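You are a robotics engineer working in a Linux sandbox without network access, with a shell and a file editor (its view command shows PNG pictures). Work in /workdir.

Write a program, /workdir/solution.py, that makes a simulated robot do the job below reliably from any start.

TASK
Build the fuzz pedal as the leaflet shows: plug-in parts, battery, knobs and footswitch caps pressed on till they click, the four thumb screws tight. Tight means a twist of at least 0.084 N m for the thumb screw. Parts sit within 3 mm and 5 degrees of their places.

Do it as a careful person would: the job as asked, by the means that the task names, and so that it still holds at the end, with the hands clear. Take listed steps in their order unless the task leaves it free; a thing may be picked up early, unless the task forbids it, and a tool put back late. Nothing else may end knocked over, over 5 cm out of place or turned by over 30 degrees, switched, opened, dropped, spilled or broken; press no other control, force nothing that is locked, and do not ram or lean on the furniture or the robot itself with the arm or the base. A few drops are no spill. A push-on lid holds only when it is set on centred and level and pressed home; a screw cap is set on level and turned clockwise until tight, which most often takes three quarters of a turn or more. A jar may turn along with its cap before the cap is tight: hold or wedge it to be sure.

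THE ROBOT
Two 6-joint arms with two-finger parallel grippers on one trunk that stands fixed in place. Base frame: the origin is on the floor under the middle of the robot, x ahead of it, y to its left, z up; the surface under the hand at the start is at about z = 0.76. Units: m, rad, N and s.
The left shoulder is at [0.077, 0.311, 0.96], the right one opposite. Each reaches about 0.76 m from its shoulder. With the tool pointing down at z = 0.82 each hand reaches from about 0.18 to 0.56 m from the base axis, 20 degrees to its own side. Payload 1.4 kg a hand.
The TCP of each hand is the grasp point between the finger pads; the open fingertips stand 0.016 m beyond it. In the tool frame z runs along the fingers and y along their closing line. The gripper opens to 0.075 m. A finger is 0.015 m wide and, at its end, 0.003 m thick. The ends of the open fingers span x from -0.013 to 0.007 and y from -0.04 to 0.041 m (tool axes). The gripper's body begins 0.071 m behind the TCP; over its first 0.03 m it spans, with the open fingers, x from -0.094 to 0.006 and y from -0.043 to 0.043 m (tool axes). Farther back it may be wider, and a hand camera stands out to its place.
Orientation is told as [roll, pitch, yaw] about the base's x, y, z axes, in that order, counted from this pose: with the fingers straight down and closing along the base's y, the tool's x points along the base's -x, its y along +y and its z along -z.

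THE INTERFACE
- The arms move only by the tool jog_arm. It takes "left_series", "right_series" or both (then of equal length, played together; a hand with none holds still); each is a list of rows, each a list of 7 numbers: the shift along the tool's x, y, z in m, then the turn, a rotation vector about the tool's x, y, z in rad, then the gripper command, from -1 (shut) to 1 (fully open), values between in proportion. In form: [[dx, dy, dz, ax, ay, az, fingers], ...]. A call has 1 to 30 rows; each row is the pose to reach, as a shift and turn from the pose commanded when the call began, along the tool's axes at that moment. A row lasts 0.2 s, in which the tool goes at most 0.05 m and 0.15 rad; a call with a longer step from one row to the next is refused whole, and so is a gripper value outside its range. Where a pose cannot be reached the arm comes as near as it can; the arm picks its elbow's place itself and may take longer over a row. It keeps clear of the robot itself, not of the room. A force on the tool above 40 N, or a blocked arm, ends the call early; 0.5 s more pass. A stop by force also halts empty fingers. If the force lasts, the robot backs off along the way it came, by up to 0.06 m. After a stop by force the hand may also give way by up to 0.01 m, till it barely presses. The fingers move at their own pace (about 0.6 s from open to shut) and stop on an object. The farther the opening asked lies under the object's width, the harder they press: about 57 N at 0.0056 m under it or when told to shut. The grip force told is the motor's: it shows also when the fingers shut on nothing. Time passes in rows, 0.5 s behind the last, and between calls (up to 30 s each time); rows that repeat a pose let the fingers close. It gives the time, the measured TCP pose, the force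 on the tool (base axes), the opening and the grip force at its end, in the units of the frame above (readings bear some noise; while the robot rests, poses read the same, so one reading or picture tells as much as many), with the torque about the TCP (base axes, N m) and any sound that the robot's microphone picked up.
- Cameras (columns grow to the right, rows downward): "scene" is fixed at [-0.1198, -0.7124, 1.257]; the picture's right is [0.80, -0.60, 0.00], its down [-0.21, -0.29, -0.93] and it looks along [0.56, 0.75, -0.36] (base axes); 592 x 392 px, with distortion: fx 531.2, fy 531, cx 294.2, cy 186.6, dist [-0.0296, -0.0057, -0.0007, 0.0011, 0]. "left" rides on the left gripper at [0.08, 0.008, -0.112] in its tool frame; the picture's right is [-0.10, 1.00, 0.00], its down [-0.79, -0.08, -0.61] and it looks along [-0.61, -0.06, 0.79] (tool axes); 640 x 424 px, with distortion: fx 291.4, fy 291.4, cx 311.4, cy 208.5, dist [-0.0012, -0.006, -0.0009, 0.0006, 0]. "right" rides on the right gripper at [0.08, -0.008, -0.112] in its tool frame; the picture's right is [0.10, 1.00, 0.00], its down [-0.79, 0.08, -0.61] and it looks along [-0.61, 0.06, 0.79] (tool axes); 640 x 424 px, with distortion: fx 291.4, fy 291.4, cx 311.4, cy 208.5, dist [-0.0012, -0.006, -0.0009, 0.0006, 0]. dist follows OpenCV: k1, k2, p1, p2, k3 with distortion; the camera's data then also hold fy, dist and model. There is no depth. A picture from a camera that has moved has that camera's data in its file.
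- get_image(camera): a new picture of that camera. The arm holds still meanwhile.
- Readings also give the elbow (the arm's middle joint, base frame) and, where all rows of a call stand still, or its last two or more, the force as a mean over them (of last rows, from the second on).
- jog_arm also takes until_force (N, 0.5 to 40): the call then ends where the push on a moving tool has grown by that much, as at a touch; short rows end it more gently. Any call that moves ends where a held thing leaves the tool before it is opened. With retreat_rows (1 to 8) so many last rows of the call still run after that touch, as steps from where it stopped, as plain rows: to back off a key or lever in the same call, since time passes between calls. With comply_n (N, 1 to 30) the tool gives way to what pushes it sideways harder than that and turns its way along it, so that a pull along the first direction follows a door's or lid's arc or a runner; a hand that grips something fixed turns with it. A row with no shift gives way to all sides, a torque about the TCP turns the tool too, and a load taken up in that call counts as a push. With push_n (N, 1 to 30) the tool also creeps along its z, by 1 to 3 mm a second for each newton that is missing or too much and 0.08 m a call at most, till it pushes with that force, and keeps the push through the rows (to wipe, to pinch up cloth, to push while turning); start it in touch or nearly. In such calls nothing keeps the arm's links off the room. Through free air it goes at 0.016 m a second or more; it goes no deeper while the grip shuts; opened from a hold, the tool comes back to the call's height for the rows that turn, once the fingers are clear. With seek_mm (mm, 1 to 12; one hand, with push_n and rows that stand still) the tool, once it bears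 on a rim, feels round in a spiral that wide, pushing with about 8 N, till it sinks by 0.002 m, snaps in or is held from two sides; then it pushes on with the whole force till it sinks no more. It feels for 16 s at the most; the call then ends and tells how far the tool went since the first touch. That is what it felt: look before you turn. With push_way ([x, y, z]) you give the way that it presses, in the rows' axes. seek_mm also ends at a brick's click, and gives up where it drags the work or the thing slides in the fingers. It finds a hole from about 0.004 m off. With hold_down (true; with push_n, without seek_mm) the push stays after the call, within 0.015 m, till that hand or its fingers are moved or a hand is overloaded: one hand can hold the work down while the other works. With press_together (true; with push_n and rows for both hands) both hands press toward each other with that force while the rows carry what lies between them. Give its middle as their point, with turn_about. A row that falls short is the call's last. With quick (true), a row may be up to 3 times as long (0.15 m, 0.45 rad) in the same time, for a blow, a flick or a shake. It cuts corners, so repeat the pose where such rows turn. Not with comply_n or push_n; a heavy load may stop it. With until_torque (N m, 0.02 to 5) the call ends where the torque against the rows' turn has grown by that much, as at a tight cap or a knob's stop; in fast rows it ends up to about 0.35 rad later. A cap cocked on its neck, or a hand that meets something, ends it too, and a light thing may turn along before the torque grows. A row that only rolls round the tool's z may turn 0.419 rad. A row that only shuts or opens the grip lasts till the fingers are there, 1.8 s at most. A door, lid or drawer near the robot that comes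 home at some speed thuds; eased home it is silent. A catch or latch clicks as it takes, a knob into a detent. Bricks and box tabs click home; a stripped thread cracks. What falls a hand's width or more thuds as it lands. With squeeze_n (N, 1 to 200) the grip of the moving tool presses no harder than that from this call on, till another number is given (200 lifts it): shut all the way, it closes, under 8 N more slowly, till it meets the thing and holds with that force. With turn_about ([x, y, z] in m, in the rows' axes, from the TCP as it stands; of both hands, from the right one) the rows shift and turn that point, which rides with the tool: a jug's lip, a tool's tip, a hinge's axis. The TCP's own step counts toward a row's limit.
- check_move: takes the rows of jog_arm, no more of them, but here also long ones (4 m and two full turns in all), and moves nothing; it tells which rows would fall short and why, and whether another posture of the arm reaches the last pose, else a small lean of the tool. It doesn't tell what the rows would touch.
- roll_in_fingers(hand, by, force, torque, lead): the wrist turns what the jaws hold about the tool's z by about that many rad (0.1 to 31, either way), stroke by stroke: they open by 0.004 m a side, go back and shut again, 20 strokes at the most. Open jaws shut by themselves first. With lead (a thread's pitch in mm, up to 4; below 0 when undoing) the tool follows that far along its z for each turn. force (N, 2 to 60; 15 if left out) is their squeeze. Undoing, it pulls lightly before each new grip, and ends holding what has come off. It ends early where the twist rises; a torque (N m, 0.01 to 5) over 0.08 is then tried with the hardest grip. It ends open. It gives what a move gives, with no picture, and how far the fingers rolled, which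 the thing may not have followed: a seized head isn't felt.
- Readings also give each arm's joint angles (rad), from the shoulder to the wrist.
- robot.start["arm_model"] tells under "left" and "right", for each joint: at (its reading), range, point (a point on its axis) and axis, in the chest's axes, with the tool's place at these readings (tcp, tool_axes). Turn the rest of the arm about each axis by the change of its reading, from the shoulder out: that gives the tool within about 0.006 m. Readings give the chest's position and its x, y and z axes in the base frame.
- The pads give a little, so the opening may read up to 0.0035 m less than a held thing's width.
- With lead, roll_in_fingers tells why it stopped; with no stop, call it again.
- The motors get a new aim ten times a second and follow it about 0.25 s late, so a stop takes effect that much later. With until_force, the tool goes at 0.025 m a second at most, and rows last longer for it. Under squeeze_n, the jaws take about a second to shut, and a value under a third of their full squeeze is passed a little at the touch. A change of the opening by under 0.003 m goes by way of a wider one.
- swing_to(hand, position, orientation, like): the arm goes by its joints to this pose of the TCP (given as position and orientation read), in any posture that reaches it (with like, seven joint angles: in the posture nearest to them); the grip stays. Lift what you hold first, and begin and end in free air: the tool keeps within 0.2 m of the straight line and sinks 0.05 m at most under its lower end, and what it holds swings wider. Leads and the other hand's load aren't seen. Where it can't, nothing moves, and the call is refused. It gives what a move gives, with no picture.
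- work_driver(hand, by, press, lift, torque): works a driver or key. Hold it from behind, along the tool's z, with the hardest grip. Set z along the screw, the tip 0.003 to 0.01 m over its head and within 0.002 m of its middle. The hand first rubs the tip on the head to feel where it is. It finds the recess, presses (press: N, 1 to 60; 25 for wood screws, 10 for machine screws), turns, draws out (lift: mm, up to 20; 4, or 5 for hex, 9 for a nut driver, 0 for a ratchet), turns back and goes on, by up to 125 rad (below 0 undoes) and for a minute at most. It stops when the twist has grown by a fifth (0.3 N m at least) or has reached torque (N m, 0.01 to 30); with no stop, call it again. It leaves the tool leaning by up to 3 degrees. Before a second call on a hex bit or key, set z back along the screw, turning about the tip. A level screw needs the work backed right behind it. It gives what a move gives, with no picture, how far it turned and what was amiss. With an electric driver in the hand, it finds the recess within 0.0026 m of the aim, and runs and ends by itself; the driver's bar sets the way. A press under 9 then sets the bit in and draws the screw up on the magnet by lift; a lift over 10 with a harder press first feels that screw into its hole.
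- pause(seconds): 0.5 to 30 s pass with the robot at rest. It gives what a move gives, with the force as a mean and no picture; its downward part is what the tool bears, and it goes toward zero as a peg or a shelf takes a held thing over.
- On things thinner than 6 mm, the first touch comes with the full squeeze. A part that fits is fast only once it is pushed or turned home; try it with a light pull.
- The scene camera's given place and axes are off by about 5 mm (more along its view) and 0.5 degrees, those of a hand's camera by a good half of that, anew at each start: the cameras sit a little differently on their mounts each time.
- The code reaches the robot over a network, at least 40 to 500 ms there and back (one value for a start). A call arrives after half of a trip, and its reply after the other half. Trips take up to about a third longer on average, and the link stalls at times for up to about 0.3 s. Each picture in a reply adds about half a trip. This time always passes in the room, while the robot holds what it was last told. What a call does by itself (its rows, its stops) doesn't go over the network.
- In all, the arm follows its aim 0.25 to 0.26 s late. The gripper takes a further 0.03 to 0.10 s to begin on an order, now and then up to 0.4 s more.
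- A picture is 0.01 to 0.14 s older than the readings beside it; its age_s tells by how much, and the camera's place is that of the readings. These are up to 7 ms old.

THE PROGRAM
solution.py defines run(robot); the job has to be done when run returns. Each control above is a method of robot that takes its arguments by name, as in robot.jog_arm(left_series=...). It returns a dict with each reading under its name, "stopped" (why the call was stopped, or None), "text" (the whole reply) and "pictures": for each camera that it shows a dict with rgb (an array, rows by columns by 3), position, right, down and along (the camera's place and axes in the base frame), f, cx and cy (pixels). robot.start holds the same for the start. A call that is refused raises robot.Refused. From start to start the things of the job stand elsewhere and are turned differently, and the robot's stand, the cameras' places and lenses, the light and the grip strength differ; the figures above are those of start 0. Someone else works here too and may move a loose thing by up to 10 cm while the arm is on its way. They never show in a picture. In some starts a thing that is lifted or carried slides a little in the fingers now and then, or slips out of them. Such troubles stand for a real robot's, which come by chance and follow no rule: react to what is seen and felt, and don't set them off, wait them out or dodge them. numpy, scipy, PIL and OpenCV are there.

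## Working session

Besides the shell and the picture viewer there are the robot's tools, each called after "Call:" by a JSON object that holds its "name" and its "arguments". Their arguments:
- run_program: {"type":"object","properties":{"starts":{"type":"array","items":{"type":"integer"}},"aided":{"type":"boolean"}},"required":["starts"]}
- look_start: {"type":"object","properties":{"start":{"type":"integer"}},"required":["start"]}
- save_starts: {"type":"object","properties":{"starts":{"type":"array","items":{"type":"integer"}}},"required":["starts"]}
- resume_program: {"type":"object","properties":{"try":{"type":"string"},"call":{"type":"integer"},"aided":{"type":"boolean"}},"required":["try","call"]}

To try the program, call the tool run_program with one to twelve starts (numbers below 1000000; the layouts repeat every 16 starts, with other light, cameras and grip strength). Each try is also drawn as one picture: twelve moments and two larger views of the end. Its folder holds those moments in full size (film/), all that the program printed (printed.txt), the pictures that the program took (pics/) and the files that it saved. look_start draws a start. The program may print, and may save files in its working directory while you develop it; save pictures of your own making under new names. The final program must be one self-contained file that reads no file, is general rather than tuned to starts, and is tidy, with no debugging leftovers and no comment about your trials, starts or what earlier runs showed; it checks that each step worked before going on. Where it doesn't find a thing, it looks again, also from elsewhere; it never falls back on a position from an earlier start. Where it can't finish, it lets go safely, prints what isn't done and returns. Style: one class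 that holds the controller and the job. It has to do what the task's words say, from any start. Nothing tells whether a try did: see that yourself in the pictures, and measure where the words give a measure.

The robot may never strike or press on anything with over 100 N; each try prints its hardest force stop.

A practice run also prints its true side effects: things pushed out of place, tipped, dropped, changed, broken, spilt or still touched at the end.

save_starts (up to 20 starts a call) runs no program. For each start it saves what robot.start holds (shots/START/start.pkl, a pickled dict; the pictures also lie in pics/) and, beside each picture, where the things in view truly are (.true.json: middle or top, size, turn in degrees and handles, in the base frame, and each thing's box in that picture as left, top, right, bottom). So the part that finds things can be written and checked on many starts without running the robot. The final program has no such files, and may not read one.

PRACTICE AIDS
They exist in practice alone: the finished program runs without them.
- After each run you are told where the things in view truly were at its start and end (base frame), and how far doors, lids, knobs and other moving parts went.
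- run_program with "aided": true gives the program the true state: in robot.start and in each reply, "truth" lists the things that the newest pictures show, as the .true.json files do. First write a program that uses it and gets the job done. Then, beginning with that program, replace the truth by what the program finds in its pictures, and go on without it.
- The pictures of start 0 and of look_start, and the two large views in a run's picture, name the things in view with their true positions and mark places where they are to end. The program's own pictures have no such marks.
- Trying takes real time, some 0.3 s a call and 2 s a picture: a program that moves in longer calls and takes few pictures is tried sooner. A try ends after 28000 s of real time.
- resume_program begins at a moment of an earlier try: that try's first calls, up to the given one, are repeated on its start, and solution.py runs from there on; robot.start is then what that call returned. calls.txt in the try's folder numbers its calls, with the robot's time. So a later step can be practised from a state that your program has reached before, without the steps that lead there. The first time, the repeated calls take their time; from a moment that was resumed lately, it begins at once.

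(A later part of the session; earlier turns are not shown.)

```bash
cd /workdir; cat > dev/e10.py <<'E'
def sub(f,a,b):
    p=f'/workdir/src/{f}.py'; t=open(p).read(); assert t.count(a)==1,(f,a,t.count(a)); open(p,'w').write(t.replace(a,b))
sub('h_job','[16.9, 6.5]','[16.9, 5]')
t=open('/workdir/src/g_handle.py').read()
a=t.index('        if not direct:\n'); b=t.index('        if not np.isfinite(scores).any():\n            raise Setback(f"no grip')
t=t[:a]+'''        if not direct:
            places, scores = self.detours(hand, thing, maps, leaving.max(0))
            scores += taking.max(0)
'''+t[b:]
a=t.index('    def plan(self')
t=t[:a]+'''    def detours(self, hand, thing, maps, leaving):
        """Rests for the thing, and how well each grip leads by way of each of them to the grips that are rated in `leaving`.

        A thing that stands on its head may also be let go short of lying flat, so that it sinks onto its side.
        """
        def rate_rests(turns):
            places = [place for near in RESTS for place in self.rests(hand, thing, near, turns)]
            return places, self.rate_places(hand, grips, grips.firmness > -0.7, places, maps, 9 * MM) + grips.firmness - 4

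        grips, inverted = grips_for(thing.name), thing.pose[2, 2] < -0.5
        upright = list(about_z(np.arange(0, 360, 20) * DEG))
        lying = [] if thing.name in DECKS else [each for each in resting_turns(thing.name) if abs(each[2, 2]) < 0.5]
        turns = lying + [each @ about_z(np.pi) for each in lying if len(grips.spins) > 1]
        turns = upright * (thing.name != "screw") + turns + [each @ TOOL_DOWN for each in upright if inverted]
        places, holds = rate_rests(turns)
        tipped, drops = rate_rests([turn(np.cross(UP, each[:, 2]) * TIPPING) @ each for each in turns if inverted])
        for regrip in range(3 + inverted):
            onward = (holds + leaving).max(1, keepdims=True)
            scores = np.vstack([holds + onward, drops + onward[:len(drops)] - 10])
            leaving = np.maximum(leaving, scores.max(0))
        return places + tipped, scores

'''+t[a:]
open('/workdir/src/g_handle.py','w').write(t)
sub('c_const','BITE = 2.6 * MM','BITE, TIPPING = 2.6 * MM, 22.5 * DEG')
E
python3 dev/e10.py; cat > dev/u8.py <<'E'
import sys,glob,re,time
sys.path.insert(0,'/workdir/dev')
from runner import *
def load(f):
    b=pickle.load(open('/workdir/runs/'+f,'rb')); b.shapes=make_shapes()
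    for t in b.things: t.shape=b.shapes[t.name]
    return b
def chain(b,h,t,goals):
    out=[]
    for k in range(5):
        t0=time.process_time()
        try: g=b.plan(h,t,goals)
        except Setback as e: return out+[str(e)[:25]]
        T=t.pose@g.tool; P2=g.place@g.tool
        out.append(f"{'SEAT' if g.direct else 'rest'} {(g.place[:2,3]*1000).round()} t{tilt_of(g.place)/DEG:.0f} l{np.arccos(min(1,-T[2,2]))/DEG:.0f}/{np.arccos(min(1,-P2[2,2]))/DEG:.0f} w{g.width*1000:.0f} {time.process_time()-t0:.0f}s")
        if g.direct: return out
        p=g.place
        if 100<tilt_of(p)/DEG<130:
            R=turn(-unit(np.cross(UP,p[:3,2]))*TIPPING)@p[:3,:3]; m=apply(p,t.shape.middle); low=apply(p,t.shape.skin)[:,2].min()
            p=frame(m-R@t.shape.middle,R); p[2,3]+=low-apply(p,t.shape.skin)[:,2].min()
        b.put(t,b.table,p,doubt(1,1,1,1))
    return out
def place(b,t,xy,R):
    t.pose=None
    p=frame(np.r_[xy,0],R); p[2,3]=b.ground(np.array([[*xy,0]]),t)[0]-apply(p,t.shape.skin)[:,2].min(); b.put(t,b.table,p,doubt(1,1,1,1))
if __name__=='__main__':
  if sys.argv[1]=='r':
    for n in (595,924):
        b=load(f'029_start93/pl{n}.pkl'); t,a=b.planned; print(n,chain(b,b.right,t,*a),flush=True)
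    for name in ('screw','knob','cap'):
      for k,seat in enumerate([s for s in b.outer if s.name==name][:4 if name=='screw' else 1]):
        t=[p for p in b.right.parts if p.name==name][0]
        place(b,t,(0.42,-0.24),TOOL_DOWN); print(name,k,chain(b,b.right,t,[seat.base.pose@p for p in seat.places]),flush=True)
  else:
    for name,ck in (('capacitor',80),('transistor',251),('chip',160),('relay',198)):
      for xy in ((0.41,0.15),(0.51,0.17)):
        b=load(f'029_start93/ck{ck}.pkl'); t=[p for p in b.left.parts if p.name==name][0]; seat=[s for s in b.inner if s.name==name][0]
        place(b,t,xy,TOOL_DOWN); print(name,xy,chain(b,b.left,t,[seat.base.pose@p for p in seat.places]),flush=True)
E
cd dev; timeout 400 python3 u8.py r > /tmp/r.txt 2>&1 & timeout 400 python3 u8.py l; wait; cat /tmp/r.txt
```

```text
capacitor (0.41, 0.15) ['rest [515. 190.] t180 l2/3 w11 42s', 'rest [307. 265.] t90 l55/35 w11 39s', 'rest [524. 193.] t90 l0/0 w11 14s', 'SEAT [381. -13.] t0 l57/33 w11 2s']
capacitor (0.51, 0.17) ['rest [307. 265.] t90 l55/35 w11 39s', 'rest [524. 193.] t90 l0/0 w11 13s', 'SEAT [381. -13.] t0 l57/33 w11 1s']
transistor (0.41, 0.15) ['rest [296. 265.] t112 l20/48 w10 28s', 'rest [500. 195.] t0 l35/55 w10 11s', 'SEAT [357. -12.] t1 l0/1 w10 3s']
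transistor (0.51, 0.17) ['rest [296. 265.] t112 l28/40 w10 28s', 'rest [500. 195.] t0 l35/55 w10 12s', 'SEAT [357. -12.] t1 l0/1 w10 3s']
chip (0.41, 0.15) ['rest [515. 190.] t180 l8/8 w11 22s', 'rest [297. 265.] t90 l52/37 w11 22s', 'rest [515. 190.] t0 l37/52 w11 10s', 'SEAT [358.  18.] t1 l0/1 w20 0s']
chip (0.51, 0.17) ['rest [515. 190.] t180 l8/8 w11 23s', 'rest [297. 265.] t90 l52/37 w11 21s', 'rest [515. 190.] t0 l37/52 w11 9s', 'SEAT [358.  18.] t1 l0/1 w20 0s']
595 ['rest [ 305. -277.] t112 l45/25 w13 23s', 'SEAT [ 305. -151.] t1 l43/47 w13 3s']
924 ['the screw lies where it c']
screw 0 ['rest [ 303. -278.] t112 l32/35 w13 26s', 'SEAT [ 303. -152.] t1 l40/49 w13 4s']
screw 1 ['rest [ 305. -277.] t112 l40/28 w13 22s', 'SEAT [406. -23.] t1 l40/49 w13 3s']
screw 2 ['rest [ 305. -277.] t112 l40/28 w13 21s', 'SEAT [ 405. -153.] t1 l48/43 w13 3s']
screw 3 ['rest [ 303. -278.] t112 l32/35 w13 22s', 'SEAT [304. -23.] t1 l40/49 w13 3s']
knob 0 ['rest [ 295. -377.] t90 l40/50 w20 50s', 'rest [ 475. -215.] t0 l35/55 w20 22s', 'SEAT [396. -52.] t1 l2/3 w20 3s']
cap 0 ['rest [ 500. -260.] t180 l0/0 w22 52s', 'rest [ 303. -366.] t90 l55/35 w22 51s', 'SEAT [325. -45.] t1 l50/39 w22 4s']
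```

```bash
cd /workdir; cat > dev/e11.py <<'E'
def sub(f,a,b):
    p=f'/workdir/src/{f}.py'; t=open(p).read(); assert t.count(a)==1,(f,a,t.count(a)); open(p,'w').write(t.replace(a,b))
sub('h_job','''    def fetch_pedal(self, hand):
        """Slides the enclosure, with what is in it, to where the hand can work on it from straight above."""
''','''    def slide_pedal(self, hand, goal):
        """Slides the enclosure, with what is in it, over the table; from between the trays it comes straight out first."""
        pedal = self.pedal
        self.grip(hand, pedal, self.plan(hand, pedal, [goal]))
        for place in [frame((0.385, *pedal.pose[1:3, 3]))] * int(pedal.pose[0, 3] > 0.42) + [goal]:
            self.glide(hand, place @ inverse(pedal.local), pace=0.008, learning=0)
        beyond = shifted(goal, (goal - pedal.pose)[:3, 3] * (0.8, 0.8, 0))
        self.glide(hand, beyond @ inverse(pedal.local), pace=0.005, learning=0)
        self.let_go(hand, self.table)

    def fetch_pedal(self, hand):
        """Brings the enclosure to where the hand can work on it from straight above."""
''')
sub('h_job','''                return
            self.grip(hand, pedal, self.plan(hand, pedal, [goal]))
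            for place in [frame((0.385, *pedal.pose[1:3, 3]))] * int(pedal.pose[0, 3] > 0.42) + [goal]:
                self.glide(hand, place @ inverse(pedal.local), pace=0.008, learning=0)
            beyond = shifted(goal, (goal - pedal.pose)[:3, 3] * (0.8, 0.8, 0))
            self.glide(hand, beyond @ inverse(pedal.local), pace=0.005, learning=0)
            self.let_go(hand, self.table)
''','''                return
            self.slide_pedal(hand, goal)
''')
sub('h_job','''    def take(self, hand, seat):
''','''    def make_room(self, hand, thing):
        """Slides the pedal away from a part that has fallen close beside it; tells whether that was needed."""
        pedal, middle = self.pedal, apply(thing.pose, thing.shape.middle)
        local = apply(inverse(pedal.pose), middle)
        away = pedal.pose[:3, :3] @ ((np.clip(local, pedal.shape.low, pedal.shape.high) - local) * (1, 1, 0))
        if middle[2] > self.table.pose[2, 3] + 16 * MM or not MM < np.linalg.norm(away) < 22 * MM:
            return False
        self.slide_pedal(hand, shifted(pedal.pose, unit(away) * (0.025, 0.025, 0)))
        self.find_pedal(hand, pedal.pose[:2, 3].copy())
        return True

    def take(self, hand, seat):
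''')
sub('h_job','''        for attempt in range(5):
            self.locate(hand, thing)
''','''        for attempt in range(6):
            self.locate(hand, thing)
            if attempt == 0 and self.make_room(hand, thing):
                continue
''')
sub('f_move','''            if poses and self.follow(hand, [self.reading_at(hand, pose) for pose in poses], width)["stopped"]:
                raise Setback(f"the {hand.side} arm was stopped on its way")
''','''            stopped = poses and self.follow(hand, [self.reading_at(hand, pose) for pose in poses], width)["stopped"]
            if stopped:
                raise Setback(stopped)
''')
sub('h_job','''        self.outer = lid + screws + tops
''','')
E
python3 dev/e11.py; cat dev/smoke.py; grep -n "outer" dev/fake.py; python3 dev/build.py; awk 'length>130 {print NR": "$0}' solution.py; python3 - <<'E'
import ast,re,collections
t=open('/workdir/solution.py').read(); tree=ast.parse(t)
names=collections.Counter(re.findall(r'[A-Za-z_]\w*',t))
for n in ast.walk(tree):
    if isinstance(n,ast.FunctionDef):
        if names[n.name]<2: print('unused def',n.name)
        loads={x.id for x in ast.walk(n) if isinstance(x,ast.Name) and isinstance(x.ctx,ast.Load)}
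        st={x.id for x in ast.walk(n) if isinstance(x,ast.Name) and isinstance(x.ctx,ast.Store)}|{a.arg for a in n.args.args}
        u=st-loads-{'attempt','_','self','regrip','stroke'}
        if u: print(n.name,u)
for n in tree.body:
    if isinstance(n,ast.Assign):
        for x in ast.walk(n):
            if isinstance(x,ast.Name) and isinstance(x.ctx,ast.Store) and names[x.id]<2: print('unused',x.id)
la={x.attr for x in ast.walk(tree) if isinstance(x,ast.Attribute) and isinstance(x.ctx,ast.Load)}
sa={x.attr for x in ast.walk(tree) if isinstance(x,ast.Attribute) and isinstance(x.ctx,ast.Store)}|{k.arg for x in ast.walk(tree) if isinstance(x,ast.Call) and getattr(x.func,'id','')=='Record' for k in x.keywords}
print('attrs',sa-la)
E
```

```text
"""runs the job's control flow on a kinematic fake robot with perception stubbed out"""
import sys,faulthandler; faulthandler.dump_traceback_later(280,exit=True)
from tr import *
import importlib
if len(sys.argv)>2: importlib.import_module(sys.argv[2])
P.screw=lambda *a:0
class Fake:
    class Refused(Exception): pass
    def __init__(s,b):
        s.b=b; s.n=0; s.r={'stopped':None,'text':'','clock':0}; s.cmd={h.side:h.command for h in b.hands}; s.w={h.side:h.width for h in b.hands}; s.expect=0; s.turns=0; s.fill()
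    def fill(s):
        for h in s.b.hands:
            j=joints_for(h.arm,s.cmd[h.side]); j=np.clip(h.joints,j-h.lead[1],j-h.lead[0]); T=tool_pose(h.arm,j+np.sign(j-h.joints)*JOINT_PLAY); k=h.side
            s.r.update({k+'_position':T[:3,3],k+'_orientation':Rotation.from_matrix(T[:3,:3]@TOOL_DOWN).as_euler('xyz'),k+'_width':s.w[k],k+'_ft_force':[0,0,0],k+'_ft_torque':[0,0,0.2*(s.turns%8>4)],k+'_joint angles':[0]*7,k+'_gripper_force':0})
        s.n+=1; return dict(s.r)
    def jog_arm(s,**kw):
        for k in s.cmd:
            rows=kw.get(k+'_series')
            if rows:
                R=np.array(rows); assert len(R)<=30
                d=np.diff(np.vstack([np.zeros(7),R]),axis=0); assert np.linalg.norm(d[:,:3],axis=1).max()<=0.05
                s.cmd[k]=s.cmd[k]@frame(R[-1,:3],turn(R[-1,3:6])); s.w[k]=(R[-1,6]+1)/2*WIDEST or s.expect-0.001
                s.turns+=kw.get('squeeze_n',200)<200
        return s.fill()
    def swing_to(s,**k): return s.fill()
    pause=swing_to
side=sys.argv[1]
b=thaw('/workdir/runs/019_start3/ck79.pkl' if side=='left' else '/workdir/runs/019_start2/ck227.pkl'); b.pedal=b.enclosure; b.robot=F=Fake(b); b.left.upset=b.right.upset=False
class Fits(dict):
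    def get(s,k,d=None): return Record(taken=True,support=1,count=1)
b.views[-1].fits=Fits()
for v in b.views: v.fits=Fits()
P.look=P.measure=P.read_pointer=lambda *a:True; prog.match=lambda *a:Record(support=1,merit=0)
def insp(b,h,t):
    if abs(t.pose[2,3]-0.758)<0.009 or t.pose[0,3]>0.47:
        fall=b.ground(apply(t.pose,[t.shape.middle]),t)[0]-apply(t.pose,t.shape.skin)[:,2].min(); b.put(t,b.table,nudged(t.pose,np.r_[0,0,fall-0.0008,0.04,0.03,0.05]),doubt(1,1,1,1)); b.level(t); say(b,'level',ps(t.pose))
    return True
P.inspect=insp
if side=='right':
    e,p=b.enclosure,b.right.plate; E,Q=e.pose,p.pose; e.parent=b.table; b.put(e,b.table,E,doubt(1,1,1,1)); b.put(p,b.table,Q,doubt(1,1,1,1))
P.find_pedal=P.survey=lambda *a:None
g0=P.grip
def grip(b,h,t,g): F.expect=g.width; g0(b,h,t,g)
P.grip=grip
p0=P.push
def push(b,h,p,f): b.clicked|=bool(np.linalg.norm(f[-1])>12); return p0(b,h,p,f*0)
P.push=push
steps=b.steps()
if side=='right':
    b.left.plate.fitted=True; b.inner[0].thing=b.left.plate; b.right.plate.fitted=False
b.inner[0].thing=b.left.plate; b.inner[0].place=b.inner[0].places[0]
steps=steps[3:10] if side=='left' else steps[10:]
for s in steps:
    if s[0].startswith('tighten'): F.expect=0.0126
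    b.insist(*s[1:])
for h in b.hands: b.insist(b.park,h)
print(OUT)
373:                 sureness *= 1 - cv2.dilate(ramp(hue[..., 0] - np.log(around[..., 0] / around[..., 1]), 0.08, 0.16), np.ones((3, 3)))
524: TABLE_AREAS = np.array([*itertools.product((0.3, 0.42), (-0.1, 0.02, 0.14, 0.26, 0.38)), *itertools.product((0.52, 0.6), (0, 0.36))])
559:     return np.vstack([lattice(corners, spacing * MM) for corners, spacing in zip(gripper_shape(opening).corners, (12, 12, 4, 7, 4, 7))])
685:             leans, us, zs = np.reshape(np.meshgrid(np.arange(-most, most + 1, 7.5 if across else 2.5), np.arange(-4, 5, 2 if across else 1),
1019:                     scores = scores + (edge_agreement(marks, spot, steps, 1.5 * (thing.name == "battery")) - 0.15) @ lone_share(marks)
1065:         for spot, vote, guess in [(*each, None) for each in spots] + [(apply(pose, thing.shape.middle), 0, pose) for pose in guesses]:
1137:         fits = [self.fit(views, thing, pose, covariance) for _, pose in sorted(rated, key=lambda pair: -pair[0])[:14 if plate else 5]]
1283:         self.note(self.robot.swing_to(hand=hand.side, position=read[:3, 3].tolist(), orientation=angles.tolist(), like=hand.motors))
1332:             x, y, z = np.moveaxis(poses[:, :3].astype(np.float32) @ np.c_[points, np.ones(len(points))].T.astype(np.float32), 1, 0)
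1430:             np.arange(-90, 91, 15) * DEG, np.arange(0, 41, 8) * DEG, np.arange(0.13, 0.25, 0.015) + thing.shape.reach / 2, (0, 0.35)), (4, -1))
1611:         self.put(thing, hand, shifted(thing.pose, UP * (rim - self.miss(seat, thing)[2])), PINCH_DOUBT, apply(inverse(thing.local), thing.pivot))
1687:         views = self.tour(hand, [self.viewpoint(hand, middle + (x, y, 0), bearing * DEG, distance) for x, y, bearing, distance in TRAY_VIEWS])
1711:             return self.tour(hand, [self.viewpoint(hand, point, bearing * DEG, 0.19) for bearing in (-40, 0, 40)]), middle, (0.075, 0.075)
1811:             if any(seen) and max(*np.abs(miss[:2]), -miss[2]) < 2.5 * MM and miss[2] < height and np.linalg.norm(miss[3:5]) < 10 * DEG:
1873:         """Turns the screw on in small steps with a hard grip; gives the yaw reached and whether it took the twist twice running."""
1902:             swing = np.r_[np.cross(self.pedal.pose[:3, :3] @ seat.place[:3, 3], UP), UP] * (6 if seat.strokes >= FREE_STROKES else 2) * DEG
1952:                        strokes=0, tight_strokes=0, nudges=(3,) if name in loose else PRESSES[:4], forces=() if name in loose else PRESSES) for spot in spots]
1969:             return [(f"find the parts on the {hand.side}", self.survey, hand), ("bring the enclosure near", self.fetch_pedal, hand)]
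unused def wrap
unused def __init__
attrs {None, 'force', 'marks', 'hand'}
```

```bash
cd /workdir; cat > dev/e12.py <<'E'
import glob
def sub(a,b):
    fs=[f for f in glob.glob('/workdir/src/*.py') if a in open(f).read()]; assert len(fs)==1,(a,fs)
    t=open(fs[0]).read(); assert t.count(a)==1,a; open(fs[0],'w').write(t.replace(a,b))
sub('''def wrap(angle, period=2 * np.pi):
    return (angle + period / 2) % period - period / 2


''','')
sub('''            hand.width, hand.force = reply[hand.side + "_width"], np.array(reply[hand.side + "_ft_force"])
            hand.twist = reply[hand.side + "_ft_torque"][2]
''','''            hand.width, hand.twist = reply[hand.side + "_width"], reply[hand.side + "_ft_torque"][2]
''')
sub('view.hand, view.gripper, view.tints, view.fits = hand, hand.shape, {}, {}','view.gripper, view.tints, view.fits = hand.shape, {}, {}')
sub('''                sureness *= 1 - cv2.dilate(ramp(hue[..., 0] - np.log(around[..., 0] / around[..., 1]), 0.08, 0.16), np.ones((3, 3)))
''','''                warmth = hue[..., 0] - np.log(around[..., 0] / around[..., 1])
                sureness *= 1 - cv2.dilate(ramp(warmth, 0.08, 0.16), np.ones((3, 3)))
''')
sub('''0.26, 0.38)), *itertools.product((0.52, 0.6), (0, 0.36))])''','''0.26, 0.38)),
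                        *itertools.product((0.52, 0.6), (0, 0.36))])''')
sub('''    return np.vstack([lattice(corners, spacing * MM) for corners, spacing in zip(''','''    return np.vstack([lattice(corners, spacing * MM)
                      for corners, spacing in zip(''')
sub('''            leans, us, zs = np.reshape(np.meshgrid(np.arange(-most, most + 1, 7.5 if across else 2.5), np.arange(-4, 5, 2 if across else 1),
                                                   np.arange(-half[2] - 3, half[2] + 4, max(half[2] / 4.5, 1))), (3, -1))
''','''            leans, us, zs = np.reshape(np.meshgrid(np.arange(-most, most + 1, 7.5 if across else 2.5),
                                                   np.arange(-4, 5, 2 if across else 1),
                                                   np.arange(-half[2] - 3, half[2] + 4, max(half[2] / 4.5, 1))), (3, -1))
''')
sub('''                    scores = scores + (edge_agreement(marks, spot, steps, 1.5 * (thing.name == "battery")) - 0.15) @ lone_share(marks)
''','''                    agreement = edge_agreement(marks, spot, steps, 1.5 * (thing.name == "battery"))
                    scores = scores + (agreement - 0.15) @ lone_share(marks)
''')
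sub('''        found = []
        for spot, vote, guess in [(*each, None) for each in spots] + [(apply(pose, thing.shape.middle), 0, pose) for pose in guesses]:
''','''        spots = [(*each, None) for each in spots] + [(apply(pose, thing.shape.middle), 0, pose) for pose in guesses]
        found = []
        for spot, vote, guess in spots:
''')
sub('''        fits = [self.fit(views, thing, pose, covariance) for _, pose in sorted(rated, key=lambda pair: -pair[0])[:14 if plate else 5]]
''','''        rated.sort(key=lambda pair: -pair[0])
        fits = [self.fit(views, thing, pose, covariance) for _, pose in rated[:14 if plate else 5]]
''')
sub('''        self.note(self.robot.swing_to(hand=hand.side, position=read[:3, 3].tolist(), orientation=angles.tolist(), like=hand.motors))
''','''        self.note(self.robot.swing_to(hand=hand.side, position=read[:3, 3].tolist(), orientation=angles.tolist(),
                                      like=hand.motors))
''')
sub('''            x, y, z = np.moveaxis(poses[:, :3].astype(np.float32) @ np.c_[points, np.ones(len(points))].T.astype(np.float32), 1, 0)
''','''            points = np.c_[points, np.ones(len(points))].T.astype(np.float32)
            x, y, z = np.moveaxis(poses[:, :3].astype(np.float32) @ points, 1, 0)
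''')
sub('''            np.arange(-90, 91, 15) * DEG, np.arange(0, 41, 8) * DEG, np.arange(0.13,''','''            np.arange(-90, 91, 15) * DEG, np.arange(0, 41, 8) * DEG,
            np.arange(0.13,''')
sub('''        self.put(thing, hand, shifted(thing.pose, UP * (rim - self.miss(seat, thing)[2])), PINCH_DOUBT, apply(inverse(thing.local), thing.pivot))
''','''        touching = shifted(thing.pose, UP * (rim - self.miss(seat, thing)[2]))
        self.put(thing, hand, touching, PINCH_DOUBT, apply(inverse(thing.local), thing.pivot))
''')
sub('''bearing * DEG, distance) for x, y, bearing, distance in TRAY_VIEWS])''','''bearing * DEG, distance)
                                 for x, y, bearing, distance in TRAY_VIEWS])''')
sub('''            return self.tour(hand, [self.viewpoint(hand, point, bearing * DEG, 0.19) for bearing in (-40, 0, 40)]), middle, (0.075, 0.075)
''','''            views = self.tour(hand, [self.viewpoint(hand, point, bearing * DEG, 0.19) for bearing in (-40, 0, 40)])
            return views, middle, (0.075, 0.075)
''')
sub('''            if any(seen) and max(*np.abs(miss[:2]), -miss[2]) < 2.5 * MM and miss[2] < height and np.linalg.norm(miss[3:5]) < 10 * DEG:
''','''            upright = np.linalg.norm(miss[3:5]) < 10 * DEG
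            if any(seen) and upright and max(*np.abs(miss[:2]), -miss[2]) < 2.5 * MM and miss[2] < height:
''')
sub('''"""Turns the screw on in small steps with a hard grip; gives the yaw reached and whether it took the twist twice running."""''','''"""Turns the screw on in small steps with a hard grip; gives the yaw reached and whether it bore the twist twice."""''')
sub('''            swing = np.r_[np.cross(self.pedal.pose[:3, :3] @ seat.place[:3, 3], UP), UP] * (6 if seat.strokes >= FREE_STROKES else 2) * DEG
''','''            swing = np.r_[np.cross(self.pedal.pose[:3, :3] @ seat.place[:3, 3], UP), UP]
            swing *= (6 if seat.strokes >= FREE_STROKES else 2) * DEG
''')
sub('''                       rims=np.array(rims) * MM, started=loose.get(name, rims[0] - BITE / MM) * MM, play=play, thing=None,
                       strokes=0, tight_strokes=0, nudges=(3,) if name in loose else PRESSES[:4], forces=() if name in loose else PRESSES) for spot in spots]
''','''                       rims=np.array(rims) * MM, started=loose.get(name, rims[0] - BITE / MM) * MM, play=play,
                       nudges=(3,) if name in loose else PRESSES[:4], forces=() if name in loose else PRESSES,
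                       thing=None, strokes=0, tight_strokes=0) for spot in spots]
''')
sub('''self.survey, hand), ("bring the enclosure near"''','''self.survey, hand),
                    ("bring the enclosure near"''')
sub('''camera=self.add("camera"), searches=0)''','''bound=None, camera=self.add("camera"), searches=0)''')
E
python3 dev/e12.py; cat >> dev/runner.py <<'E'
_note=PedalBuilder.note
def note(b,r):
    _note(b,r)
    for h in b.hands: h.force=np.array(r[h.side+'_ft_force'])
PedalBuilder.note=note
_look2=PedalBuilder.look
def look2(b,h,*a):
    r=_look2(b,h,*a); b.views[-1].hand=h; return r
PedalBuilder.look=look2
E
python3 - <<'E'
p='/workdir/dev/runner.py'; t=open(p).read()
t=t.replace("        if v.rgb is None:\n            if d not in CALLS","        if v.rgb is None and os.path.exists(d+'/calls.pkl'):\n            if d not in CALLS")
open(p,'w').write(t)
E
grep -n "wrap(" dev/vis.py dev/runner.py dev/tr.py; cat > dev/smoke2.py <<'E'
src=open('/workdir/dev/smoke.py').read().split("side=sys.argv[1]")[0]; exec(src)
b=thaw('/workdir/runs/029_start93/pl924.pkl'); b.robot=F=Fake(b); b.left.upset=b.right.upset=False
class Fits(dict):
    def get(s,k,d=None): return Record(taken=True,support=1,count=1)
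for v in b.views: v.fits=Fits()
P.look=P.measure=P.read_pointer=lambda *a:True; prog.match=lambda *a:Record(support=1,merit=0)
def insp(b,h,t):
    p=t.pose
    if 100<tilt_of(p)/DEG<130:
        R=turn(-unit(np.cross(UP,p[:3,2]))*(tilt_of(p)-np.pi/2))@p[:3,:3]; m=apply(p,t.shape.middle)
        p=frame(m-R@t.shape.middle,R); p[2,3]+=b.ground(m[None],t)[0]-apply(p,t.shape.skin)[:,2].min(); b.put(t,b.table,p,doubt(1,1,1,1))
    say(b,'at',ps(t.pose),'pedal',ps(b.pedal.pose)); return True
P.inspect=insp; P.find_pedal=lambda *a:None
g0=P.grip
def grip(b,h,t,g): F.expect=g.width; g0(b,h,t,g)
P.grip=grip
p0=P.push
P.push=lambda b,h,p,f:p0(b,h,p,f*0)
b.insist(b.install,b.right,b.outer[1]); print(OUT)
E
cd dev; (timeout 280 python3 smoke.py left x14 2>&1 | tail -1;  timeout 280 python3 smoke2.py 2>&1 | grep -v -E 'push|lined|down' | cut -c1-170 ) & (timeout 280 python3 smoke.py right x14 2>&1 | tail -1); wait
```

```text
FileNotFoundError: [Errno 2] No such file or directory: '/workdir/runs/019_start3/ck79.pkl'
FileNotFoundError: [Errno 2] No such file or directory: '/workdir/runs/019_start2/ck227.pkl'
   1 ===== install right screw cpu 0
   3 at [ 287.38 -151.16  774.08] yaw -22.8 tilt 180.0 pedal [354.54 -87.58 795.95] yaw -0.5 tilt 0.9
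   3 plan pedal direct contact [-0.0 0.0 13.7] w 60.0 lean 1 1 room 9
  35 gripped 59.0 pre: pedal s1.00 n1 u0.0 calls 32
  40 at [ 287.38 -151.16  774.08] yaw -22.8 tilt 180.0 pedal [381.23 -86.86 776.22] yaw -0.2 tilt 0.2
  40 plan screw REST [ 304.91 -276.76  768.65] yaw -164.9 tilt 112.5 contact [0.0 0.0 11.7] w 12.6 lean 40 28 room 9
  72 gripped 11.6 pre: screw s1.00 n1 u0.0 calls 32
  73 lifted 11.6 screw s1.00 n1 u0.0 [-12.3 0.0 -4.0]
  79 at [ 282.27 -273.9   762.05] yaw -142.7 tilt 90.0 pedal [381.23 -86.86 776.22] yaw -0.2 tilt 0.2
  79 plan screw direct contact [0.0 0.0 15.6] w 12.6 lean 48 42 room 9
 110 gripped 11.6 pre: screw s1.00 n1 u0.0 calls 31
 111 lifted 11.6 screw s1.00 n1 u0.0 [-12.6 -0.0 20.2]
 113  aim True pedal s1.00 n1 u0.0  [-20.8 -28.7 -12.6][-4.4 2.9 0.3]
 131  aim True pedal s1.00 n1 u0.0  [3.3 4.2 2.4][1.6 -1.8 7.1]
 133 ENTERED screw
 145 sits False [2.7 5.2 -7.2][2.1 -1.8 0.3] screw s1.00 n1 u0.0 ; screw s1.00 n1 u0.0
Setback: the screw does not lie in its place.
 145 RECOVER None 75.0
 155 sits False [2.7 5.2 -7.2][2.1 -1.8 0.3] screw s1.00 n1 u0.0 ; screw s1.00 n1 u0.0
 155 at [ 332.52 -146.12  764.29] yaw 75.1 tilt 2.9 pedal [381.23 -86.86 776.22] yaw -0.2 tilt 0.2
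 155 plan screw direct contact [0.0 0.0 16.3] w 12.6 lean 3 0 room 9
 186 gripped 11.6 pre: screw s1.00 n1 u0.0 calls 31
 187 lifted 11.6 screw s1.00 n1 u0.0 [1.8 0.0 16.0]
 189  aim True pedal s1.00 n1 u0.0  [-12.6 -5.6 -14.0][-1.1 1.5 0.3]
 207  aim True pedal s1.00 n1 u0.0  [14.2 5.1 9.5][1.4 -4.4 -3.7]
 221 ENTERED screw
 229 sits True [3.9 1.3 -3.4][0.4 -2.1 0.2] screw s1.00 n1 u0.0 ; screw s1.00 n1 u0.0
['scre 228']
```

```bash
cd /workdir; ls runs/029_start83/ck* | tr '\n' ' '; python3 - <<'E'
import sys,pickle
sys.path.insert(0,'/workdir/dev')
from runner import *
for n in ('ck516','pl595','pl884','pl924'):
    b=pickle.load(open(f'/workdir/runs/029_start93/{n}.pkl','rb')); print(n,(b.right.lead*1000).round().tolist())
import glob
for f in sorted(glob.glob('/workdir/runs/029_start*/ck*.pkl')):
    b=pickle.load(open(f,'rb'))
    for h in b.hands:
        d=h.lead-np.outer([-1,1],JOINT_FRICTION+JOINT_PLAY)
        if np.abs(d).max()>0.016 or (h.lead[1]-h.lead[0]).min()<0.003: print(f[18:],h.side,(h.lead*1000).round().astype(int).tolist())
E
```

```text
runs/029_start83/ck1005.pkl runs/029_start83/ck1041.pkl runs/029_start83/ck1078.pkl runs/029_start83/ck1120.pkl runs/029_start83/ck1156.pkl runs/029_start83/ck1200.pkl runs/029_start83/ck1201.pkl runs/029_start83/ck147.pkl runs/029_start83/ck16.pkl runs/029_start83/ck180.pkl runs/029_start83/ck261.pkl runs/029_start83/ck297.pkl runs/029_start83/ck330.pkl runs/029_start83/ck367.pkl runs/029_start83/ck408.pkl runs/029_start83/ck425.pkl runs/029_start83/ck456.pkl runs/029_start83/ck46.pkl runs/029_start83/ck508.pkl runs/029_start83/ck554.pkl runs/029_start83/ck615.pkl runs/029_start83/ck657.pkl runs/029_start83/ck731.pkl runs/029_start83/ck795.pkl runs/029_start83/ck867.pkl runs/029_start83/ck88.pkl runs/029_start83/ck944.pkl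 ck516 [[-4.0, -18.0, -9.0, -9.0, -4.0, -6.0], [7.0, 9.0, 9.0, 4.0, 6.0, 8.0]]
pl595 [[-3.0, -17.0, -9.0, -4.0, -2.0, -4.0], [5.0, 5.0, 8.0, 9.0, 3.0, 5.0]]
pl884 [[-7.0, -13.0, -7.0, -7.0, -5.0, -9.0], [4.0, 12.0, 7.0, 2.0, 4.0, 4.0]]
pl924 [[-6.0, -12.0, -7.0, -13.0, -5.0, -6.0], [2.0, 17.0, 9.0, 3.0, 4.0, 3.0]]
```

```bash
cd /workdir/dev; python3 - <<'E'
p='smoke.py'; t=open(p).read()
t=t.replace("    def swing_to(s,**k): return s.fill()\n    pause=swing_to\n","    def swing_to(s,**k): s.cmd[k['hand']]=getattr(s.b,k['hand']).read; return s.fill()\n")
t=t.replace("b=thaw('/workdir/runs/019_start3/ck79.pkl' if side=='left' else '/workdir/runs/019_start2/ck227.pkl'); b.pedal=b.enclosure;","b=thaw('/workdir/runs/029_start83/ck88.pkl' if side=='left' else '/workdir/runs/029_start83/ck425.pkl');")
a=t.index("if side=='right':\n    e,p="); b=t.index("P.find_pedal=P.survey")
t=t[:a]+t[b:]
open(p,'w').write(t)
E
(timeout 280 python3 smoke.py left x14 2>&1 | tail -1;  timeout 280 python3 smoke2.py 2>&1 | grep -v -E 'push|lined|down' | cut -c1-170 ) & (timeout 280 python3 smoke.py right x14 2>&1 | tail -1); wait
```

```text
['capa 49', 'capa 21', 'chip 31 FAILED', 'rela 21', 'tran 19', 'tran 21', 'batt 20', 'park 1', 'park 0']
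['<lamb 0', 'fetch 11', 'pane 24', 'scre 25', 'scre 24', 'scre 24', 'scre 23', 'tight 44', 'tight 45', 'tight 45', 'tight 45', 'knob 19', 'knob 19', 'knob 19', 'cap 21', 'cap 21', 'park 0', 'park 1']
   1 ===== install right screw cpu 0
   3 at [ 287.38 -151.16  774.08] yaw -22.8 tilt 180.0 pedal [354.54 -87.58 795.95] yaw -0.5 tilt 0.9
   3 plan pedal direct contact [-0.0 0.0 13.7] w 60.0 lean 1 1 room 9
  10 gripped 59.0 pre: pedal s1.00 n1 u0.0 calls 7
  15 at [ 287.38 -151.16  774.08] yaw -22.8 tilt 180.0 pedal [379.63 -87.94 795.92] yaw -0.5 tilt 0.9
  15 plan screw REST [ 302.58 -277.95  768.65] yaw -174.5 tilt 112.5 contact [0.0 0.0 11.2] w 12.6 lean 32 35 room 9
  22 gripped 11.6 pre: screw s1.00 n1 u0.0 calls 7
  23 lifted 11.6 screw s1.00 n1 u0.0 [-5.5 -0.0 3.9]
  29 at [ 302.8  -278.61  762.27] yaw -162.0 tilt 90.0 pedal [379.63 -87.94 795.92] yaw -0.5 tilt 0.9
  29 plan screw direct contact [0.0 0.0 15.6] w 12.6 lean 40 49 room 9
  36 gripped 11.6 pre: screw s1.00 n1 u0.0 calls 7
  37 lifted 11.6 screw s1.00 n1 u0.0 [-9.9 0.0 23.1]
  39  aim True pedal s1.00 n1 u0.0  [0.2 0.4 16.6][0.1 -0.0 -0.0]
  45  aim True pedal s1.00 n1 u0.0  [-0.1 -0.3 8.5][-0.1 0.1 -0.0]
  47 ENTERED screw
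  55 sits True [0.1 0.2 -2.0][0.0 -0.0 -0.0] screw s1.00 n1 u0.0 ; screw s1.00 n1 u0.0
['scre 54']
```

```bash
cd /workdir/dev; timeout 280 python3 smoke.py left x14 2>&1 | sed -n '/install left chip/,/install left relay/p' | cut -c1-170; cd ..; python3 dev/steps.py runs/029_start83 5 | head -30
```

```text
  71 ===== install left chip cpu 32
  71 level [536.4  136.93 795.38] yaw -3.0 tilt 180.0
Setback: the chip lies where it cannot be gripped.
  71 RECOVER None 16.6
  78 sits True [-0.3 -0.0 -0.2][-0.1 -0.4 -0.4] board s1.00 n1 u0.0 ; board s1.00 n1 u0.0
  78 level [536.23 137.15 795.38] yaw -0.1 tilt 180.0
Setback: the chip lies where it cannot be gripped.
  78 RECOVER None 75.0
  84 sits True [-0.3 -0.0 -0.2][-0.1 -0.4 -0.4] board s1.00 n1 u0.0 ; board s1.00 n1 u0.0
  84 level [536.05 137.37 795.38] yaw 2.7 tilt 180.0
Setback: the chip lies where it cannot be gripped.
  84 RECOVER None 75.0
  90 sits True [-0.3 -0.0 -0.2][-0.1 -0.4 -0.4] board s1.00 n1 u0.0 ; board s1.00 n1 u0.0
  90 level [535.88 137.59 795.38] yaw 5.6 tilt 180.0
Setback: the chip lies where it cannot be gripped.
  90 RECOVER None 75.0
  96 sits True [-0.3 -0.0 -0.2][-0.1 -0.4 -0.4] board s1.00 n1 u0.0 ; board s1.00 n1 u0.0
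  96 level [535.71 137.81 795.38] yaw 8.5 tilt 180.0
Setback: the chip lies where it cannot be gripped.
  96 RECOVER None 75.0
 102 sits True [-0.3 -0.0 -0.2][-0.1 -0.4 -0.4] board s1.00 n1 u0.0 ; board s1.00 n1 u0.0
 102 level [535.53 138.03 795.38] yaw 11.3 tilt 180.0
Setback: the chip lies where it cannot be gripped.
 102 ===== install left relay cpu 35
 180 ===== install left chip cpu 98
 188 cand chip 7 s0.47 c0.27 [541.5 137.1 785.3] t0 [6, 6, 4]
 194 cand chip -3 s0.30 c0.19 [539.7 134.7 795.0] t180 [-9, -13, -15]
 194 NOT THERE
 200 cand chip 5 s0.35 c0.15 [490.9 180.8 796.2] t180 [2, 2, 2]
 200 props chip
 214 outline parts tray True [565.39 182.08 786.37] yaw 0.1 tilt 0.0
 214 cand chip 18 s0.27 c0.40 [538.4 135.4 796.4] t180 [17, 9, 9]
 214 props chip 18 v0.29 [541.4 132.1] t180 | 17 v0.24 [537.4 146.1] t180 | 9 v0.64 [623.4 264.1] t1
 221 cand chip 4 s0.25 c0.24 [539.6 136.5 796.2] t179 [2, 2, 1]
 221 NOT THERE
 228 cand chip 0 s0.43 c0.26 [541.4 136.7 784.8] t1 [-1, -2, -6]
 228 NOT THERE
 235 cand chip 24 s0.43 c0.79 [628.5 266.6 785.4] t1 [24, 24, 24]
 235 plan chip direct contact [0.0 1.1 10.5] w 10.7 lean 30 30 room 9
 241   soft 9.6 26.2 [4.4 -0.1 0.0]
 242 gripped 10.0 pre: chip s0.63 n44 u0.9 calls 7
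 244 lifted 10.0 chip unseen [10.7 0.0 22.5]
 247  aim True board s0.59 n399 u3.6  [1.3 0.4 16.7][0.3 0.0 0.1]
 252  aim True board s0.55 n373 u2.2  [-0.3 0.0 8.7][0.2 0.6 1.2]
 254   down [0.3 -0.2 4.6][0.2 0.3 0.0] [-0.3 0.5 4.2]
 257   !! None heard: snap
 258 ENTERED chip
```

```bash
cd /workdir; cat > dev/e13.py <<'E'
import glob
def sub(a,b):
    fs=[f for f in glob.glob('/workdir/src/*.py') if a in open(f).read()]; assert len(fs)==1,(a,fs)
    t=open(fs[0]).read(); assert t.count(a)==1,a; open(fs[0],'w').write(t.replace(a,b))
sub('''        thing = Record(name=name, shape=self.shapes[name], slot=self.new_slot(6), parent=None, pose=None, tilt=0.0, fitted=False)
''','''        thing = Record(name=name, shape=self.shapes[name], slot=self.new_slot(6), parent=None, pose=None,
                       tilt=0.0, misses=0, fitted=False)
''')
sub('''        """Makes sure where a loose thing is, searching for it if it is not where it was."""''','''        """Makes sure where a loose thing is; it searches if that is not where it was, or has thrice not been got hold of."""''')
sub('''        if thing.pose is not None and self.inspect(hand, thing):
            return
        last, thing.pose, tried = (hand.tray if thing.pose is None else thing).pose[:2, 3].copy(), None, []
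''','''        tried = []
        if thing.pose is not None and thing.misses >= 3:
            tried, thing.misses = [apply(thing.pose, thing.shape.middle)], 0
        elif thing.pose is not None and self.inspect(hand, thing):
            return
        last, thing.pose = (hand.tray if thing.pose is None else thing).pose[:2, 3].copy(), None
''')
sub('''                continue
            grip = self.plan(hand, thing, [seat.base.pose @ place for place in seat.places])
''','''                continue
            thing.misses += 1
            grip = self.plan(hand, thing, [seat.base.pose @ place for place in seat.places])
''')
sub('''        hand.held, hand.held_width = thing, hand.width
''','''        hand.held, hand.held_width, thing.misses = thing, hand.width, 0
''')
E
python3 dev/e13.py; sed -i "s/t.tilt=getattr(t,'tilt',0.0)/t.tilt=getattr(t,'tilt',0.0); t.misses=getattr(t,'misses',0)/" dev/runner.py; cd dev; sed -i "s#029_start83/ck88#029_start86/ck78#" smoke.py; (timeout 280 python3 smoke.py left x14 2>&1 | tail -1) & (timeout 280 python3 smoke.py right x14 2>&1 | tail -1); wait; cd ..; python3 - <<'E'
import glob,re
# merits of accepted inspections (last cand before each plan) and of rejected ones
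for name in ('chip','transistor','capacitor','relay','battery','screw','knob','cap'):
    acc=[];rej=[]
    for d in sorted(glob.glob('runs/029_start*')+glob.glob('runs/026_start*')):
        last=None
        for l in open(d+'/log.txt'):
            m=re.search(r'cand (\w+) (-?\d+) s',l)
            if m: last=m.groups()
            elif 'cand' in l: last=None
            if last and last[0]==name:
                if f'plan {name} ' in l: acc.append(int(last[1]))
                if 'NOT THERE' in l: rej.append(int(last[1]))
    print(name,sorted(acc)[:12],len(acc),'rejected',sorted(rej)[-10:])
E
```

```text
['<lamb 0', 'fetch 11', 'pane 24', 'scre 25', 'scre 24', 'scre 24', 'scre 23', 'tight 44', 'tight 45', 'tight 45', 'tight 45', 'knob 19', 'knob 19', 'knob 19', 'cap 21', 'cap 21', 'park 0', 'park 1']
['capa 60', 'capa 60', 'chip 20', 'rela 20', 'tran 20', 'tran 21', 'batt 20', 'park 1', 'park 0']
chip [17, 17, 20, 21, 22, 23, 24, 25, 26, 27, 28, 28] 30 rejected [-15, -5, -5, -3, -3, -3, -1, 0, 4, 4]
transistor [11, 12, 13, 13, 15, 15, 15, 16, 16, 16, 17, 17] 53 rejected [3, 3, 4, 4, 5, 7, 7, 8, 9, 11]
capacitor [23, 23, 24, 24, 25, 26, 28, 28, 28, 29, 29, 30] 59 rejected [-26, -9]
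relay [41, 41, 43, 44, 45, 46, 46, 47, 48, 48, 50, 51] 28 rejected [-17]
battery [30, 34, 39, 41, 46, 47, 51, 54, 54, 58, 59, 61] 24 rejected [20]
screw [18, 18, 19, 19, 19, 21, 21, 21, 22, 22, 23, 23] 82 rejected [6, 9]
knob [21, 22, 23, 24, 25, 25, 26, 26, 27, 27, 27, 27] 61 rejected []
cap [34, 36, 38, 38, 39, 39, 40, 40, 43, 46, 46, 46] 40 rejected [-16]
```

```bash
cd /workdir && python3 dev/build.py && rm -rf src_bak_030 && cp -r src src_bak_030 && python3 -c "import solution; print('ok')" && wc -l solution.py && cp solution.py solution_030.py && head -60 solution.py
```

```text
ok
2004 solution.py
"""Builds the fuzz pedal with the two arms, guided by the hand cameras."""
import functools
import itertools
from types import SimpleNamespace as Record

import cv2
import numpy as np
from scipy.spatial import ConvexHull
from scipy.spatial.transform import Rotation

MM = 0.001
DEG = np.pi / 180
UP = np.array([0.0, 0.0, 1.0])
TOOL_DOWN = np.diag([-1.0, 1.0, -1.0])


# ---------------------------------------------------------------- geometry
# A pose is a 4 x 4 matrix; a step is a shift and a rotation vector, six numbers in all.

def turn(vector):
    return Rotation.from_rotvec(np.array(vector, float)).as_matrix()


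def turn_of(matrix):
    return Rotation.from_matrix(matrix).as_rotvec()


def about_z(angle):
    return turn(np.multiply.outer(angle, UP))


def about_y(angle):
    return turn(np.multiply.outer(angle, [0, 1, 0]))


def unit(vector):
    return vector / (np.linalg.norm(vector, axis=-1, keepdims=True) + 1e-12)


def ramp(value, low, high):
    return np.clip((value - low) / (high - low), 0, 1)


def apart(point, others):
    return all(np.linalg.norm((point - other)[:2]) > 10 * MM for other in others)


def frame(position=(0, 0, 0), rotation=np.eye(3)):
    pose = np.zeros(np.broadcast_shapes(np.shape(position)[:-1], np.shape(rotation)[:-2]) + (4, 4))
    pose[..., :3, :3], pose[..., :3, 3], pose[..., 3, 3] = rotation, position, 1
    return pose


def inverse(pose):
    return np.linalg.inv(pose)


def apply(pose, points):
    return np.asarray(points) @ pose[:3, :3].T + pose[:3, 3]
```

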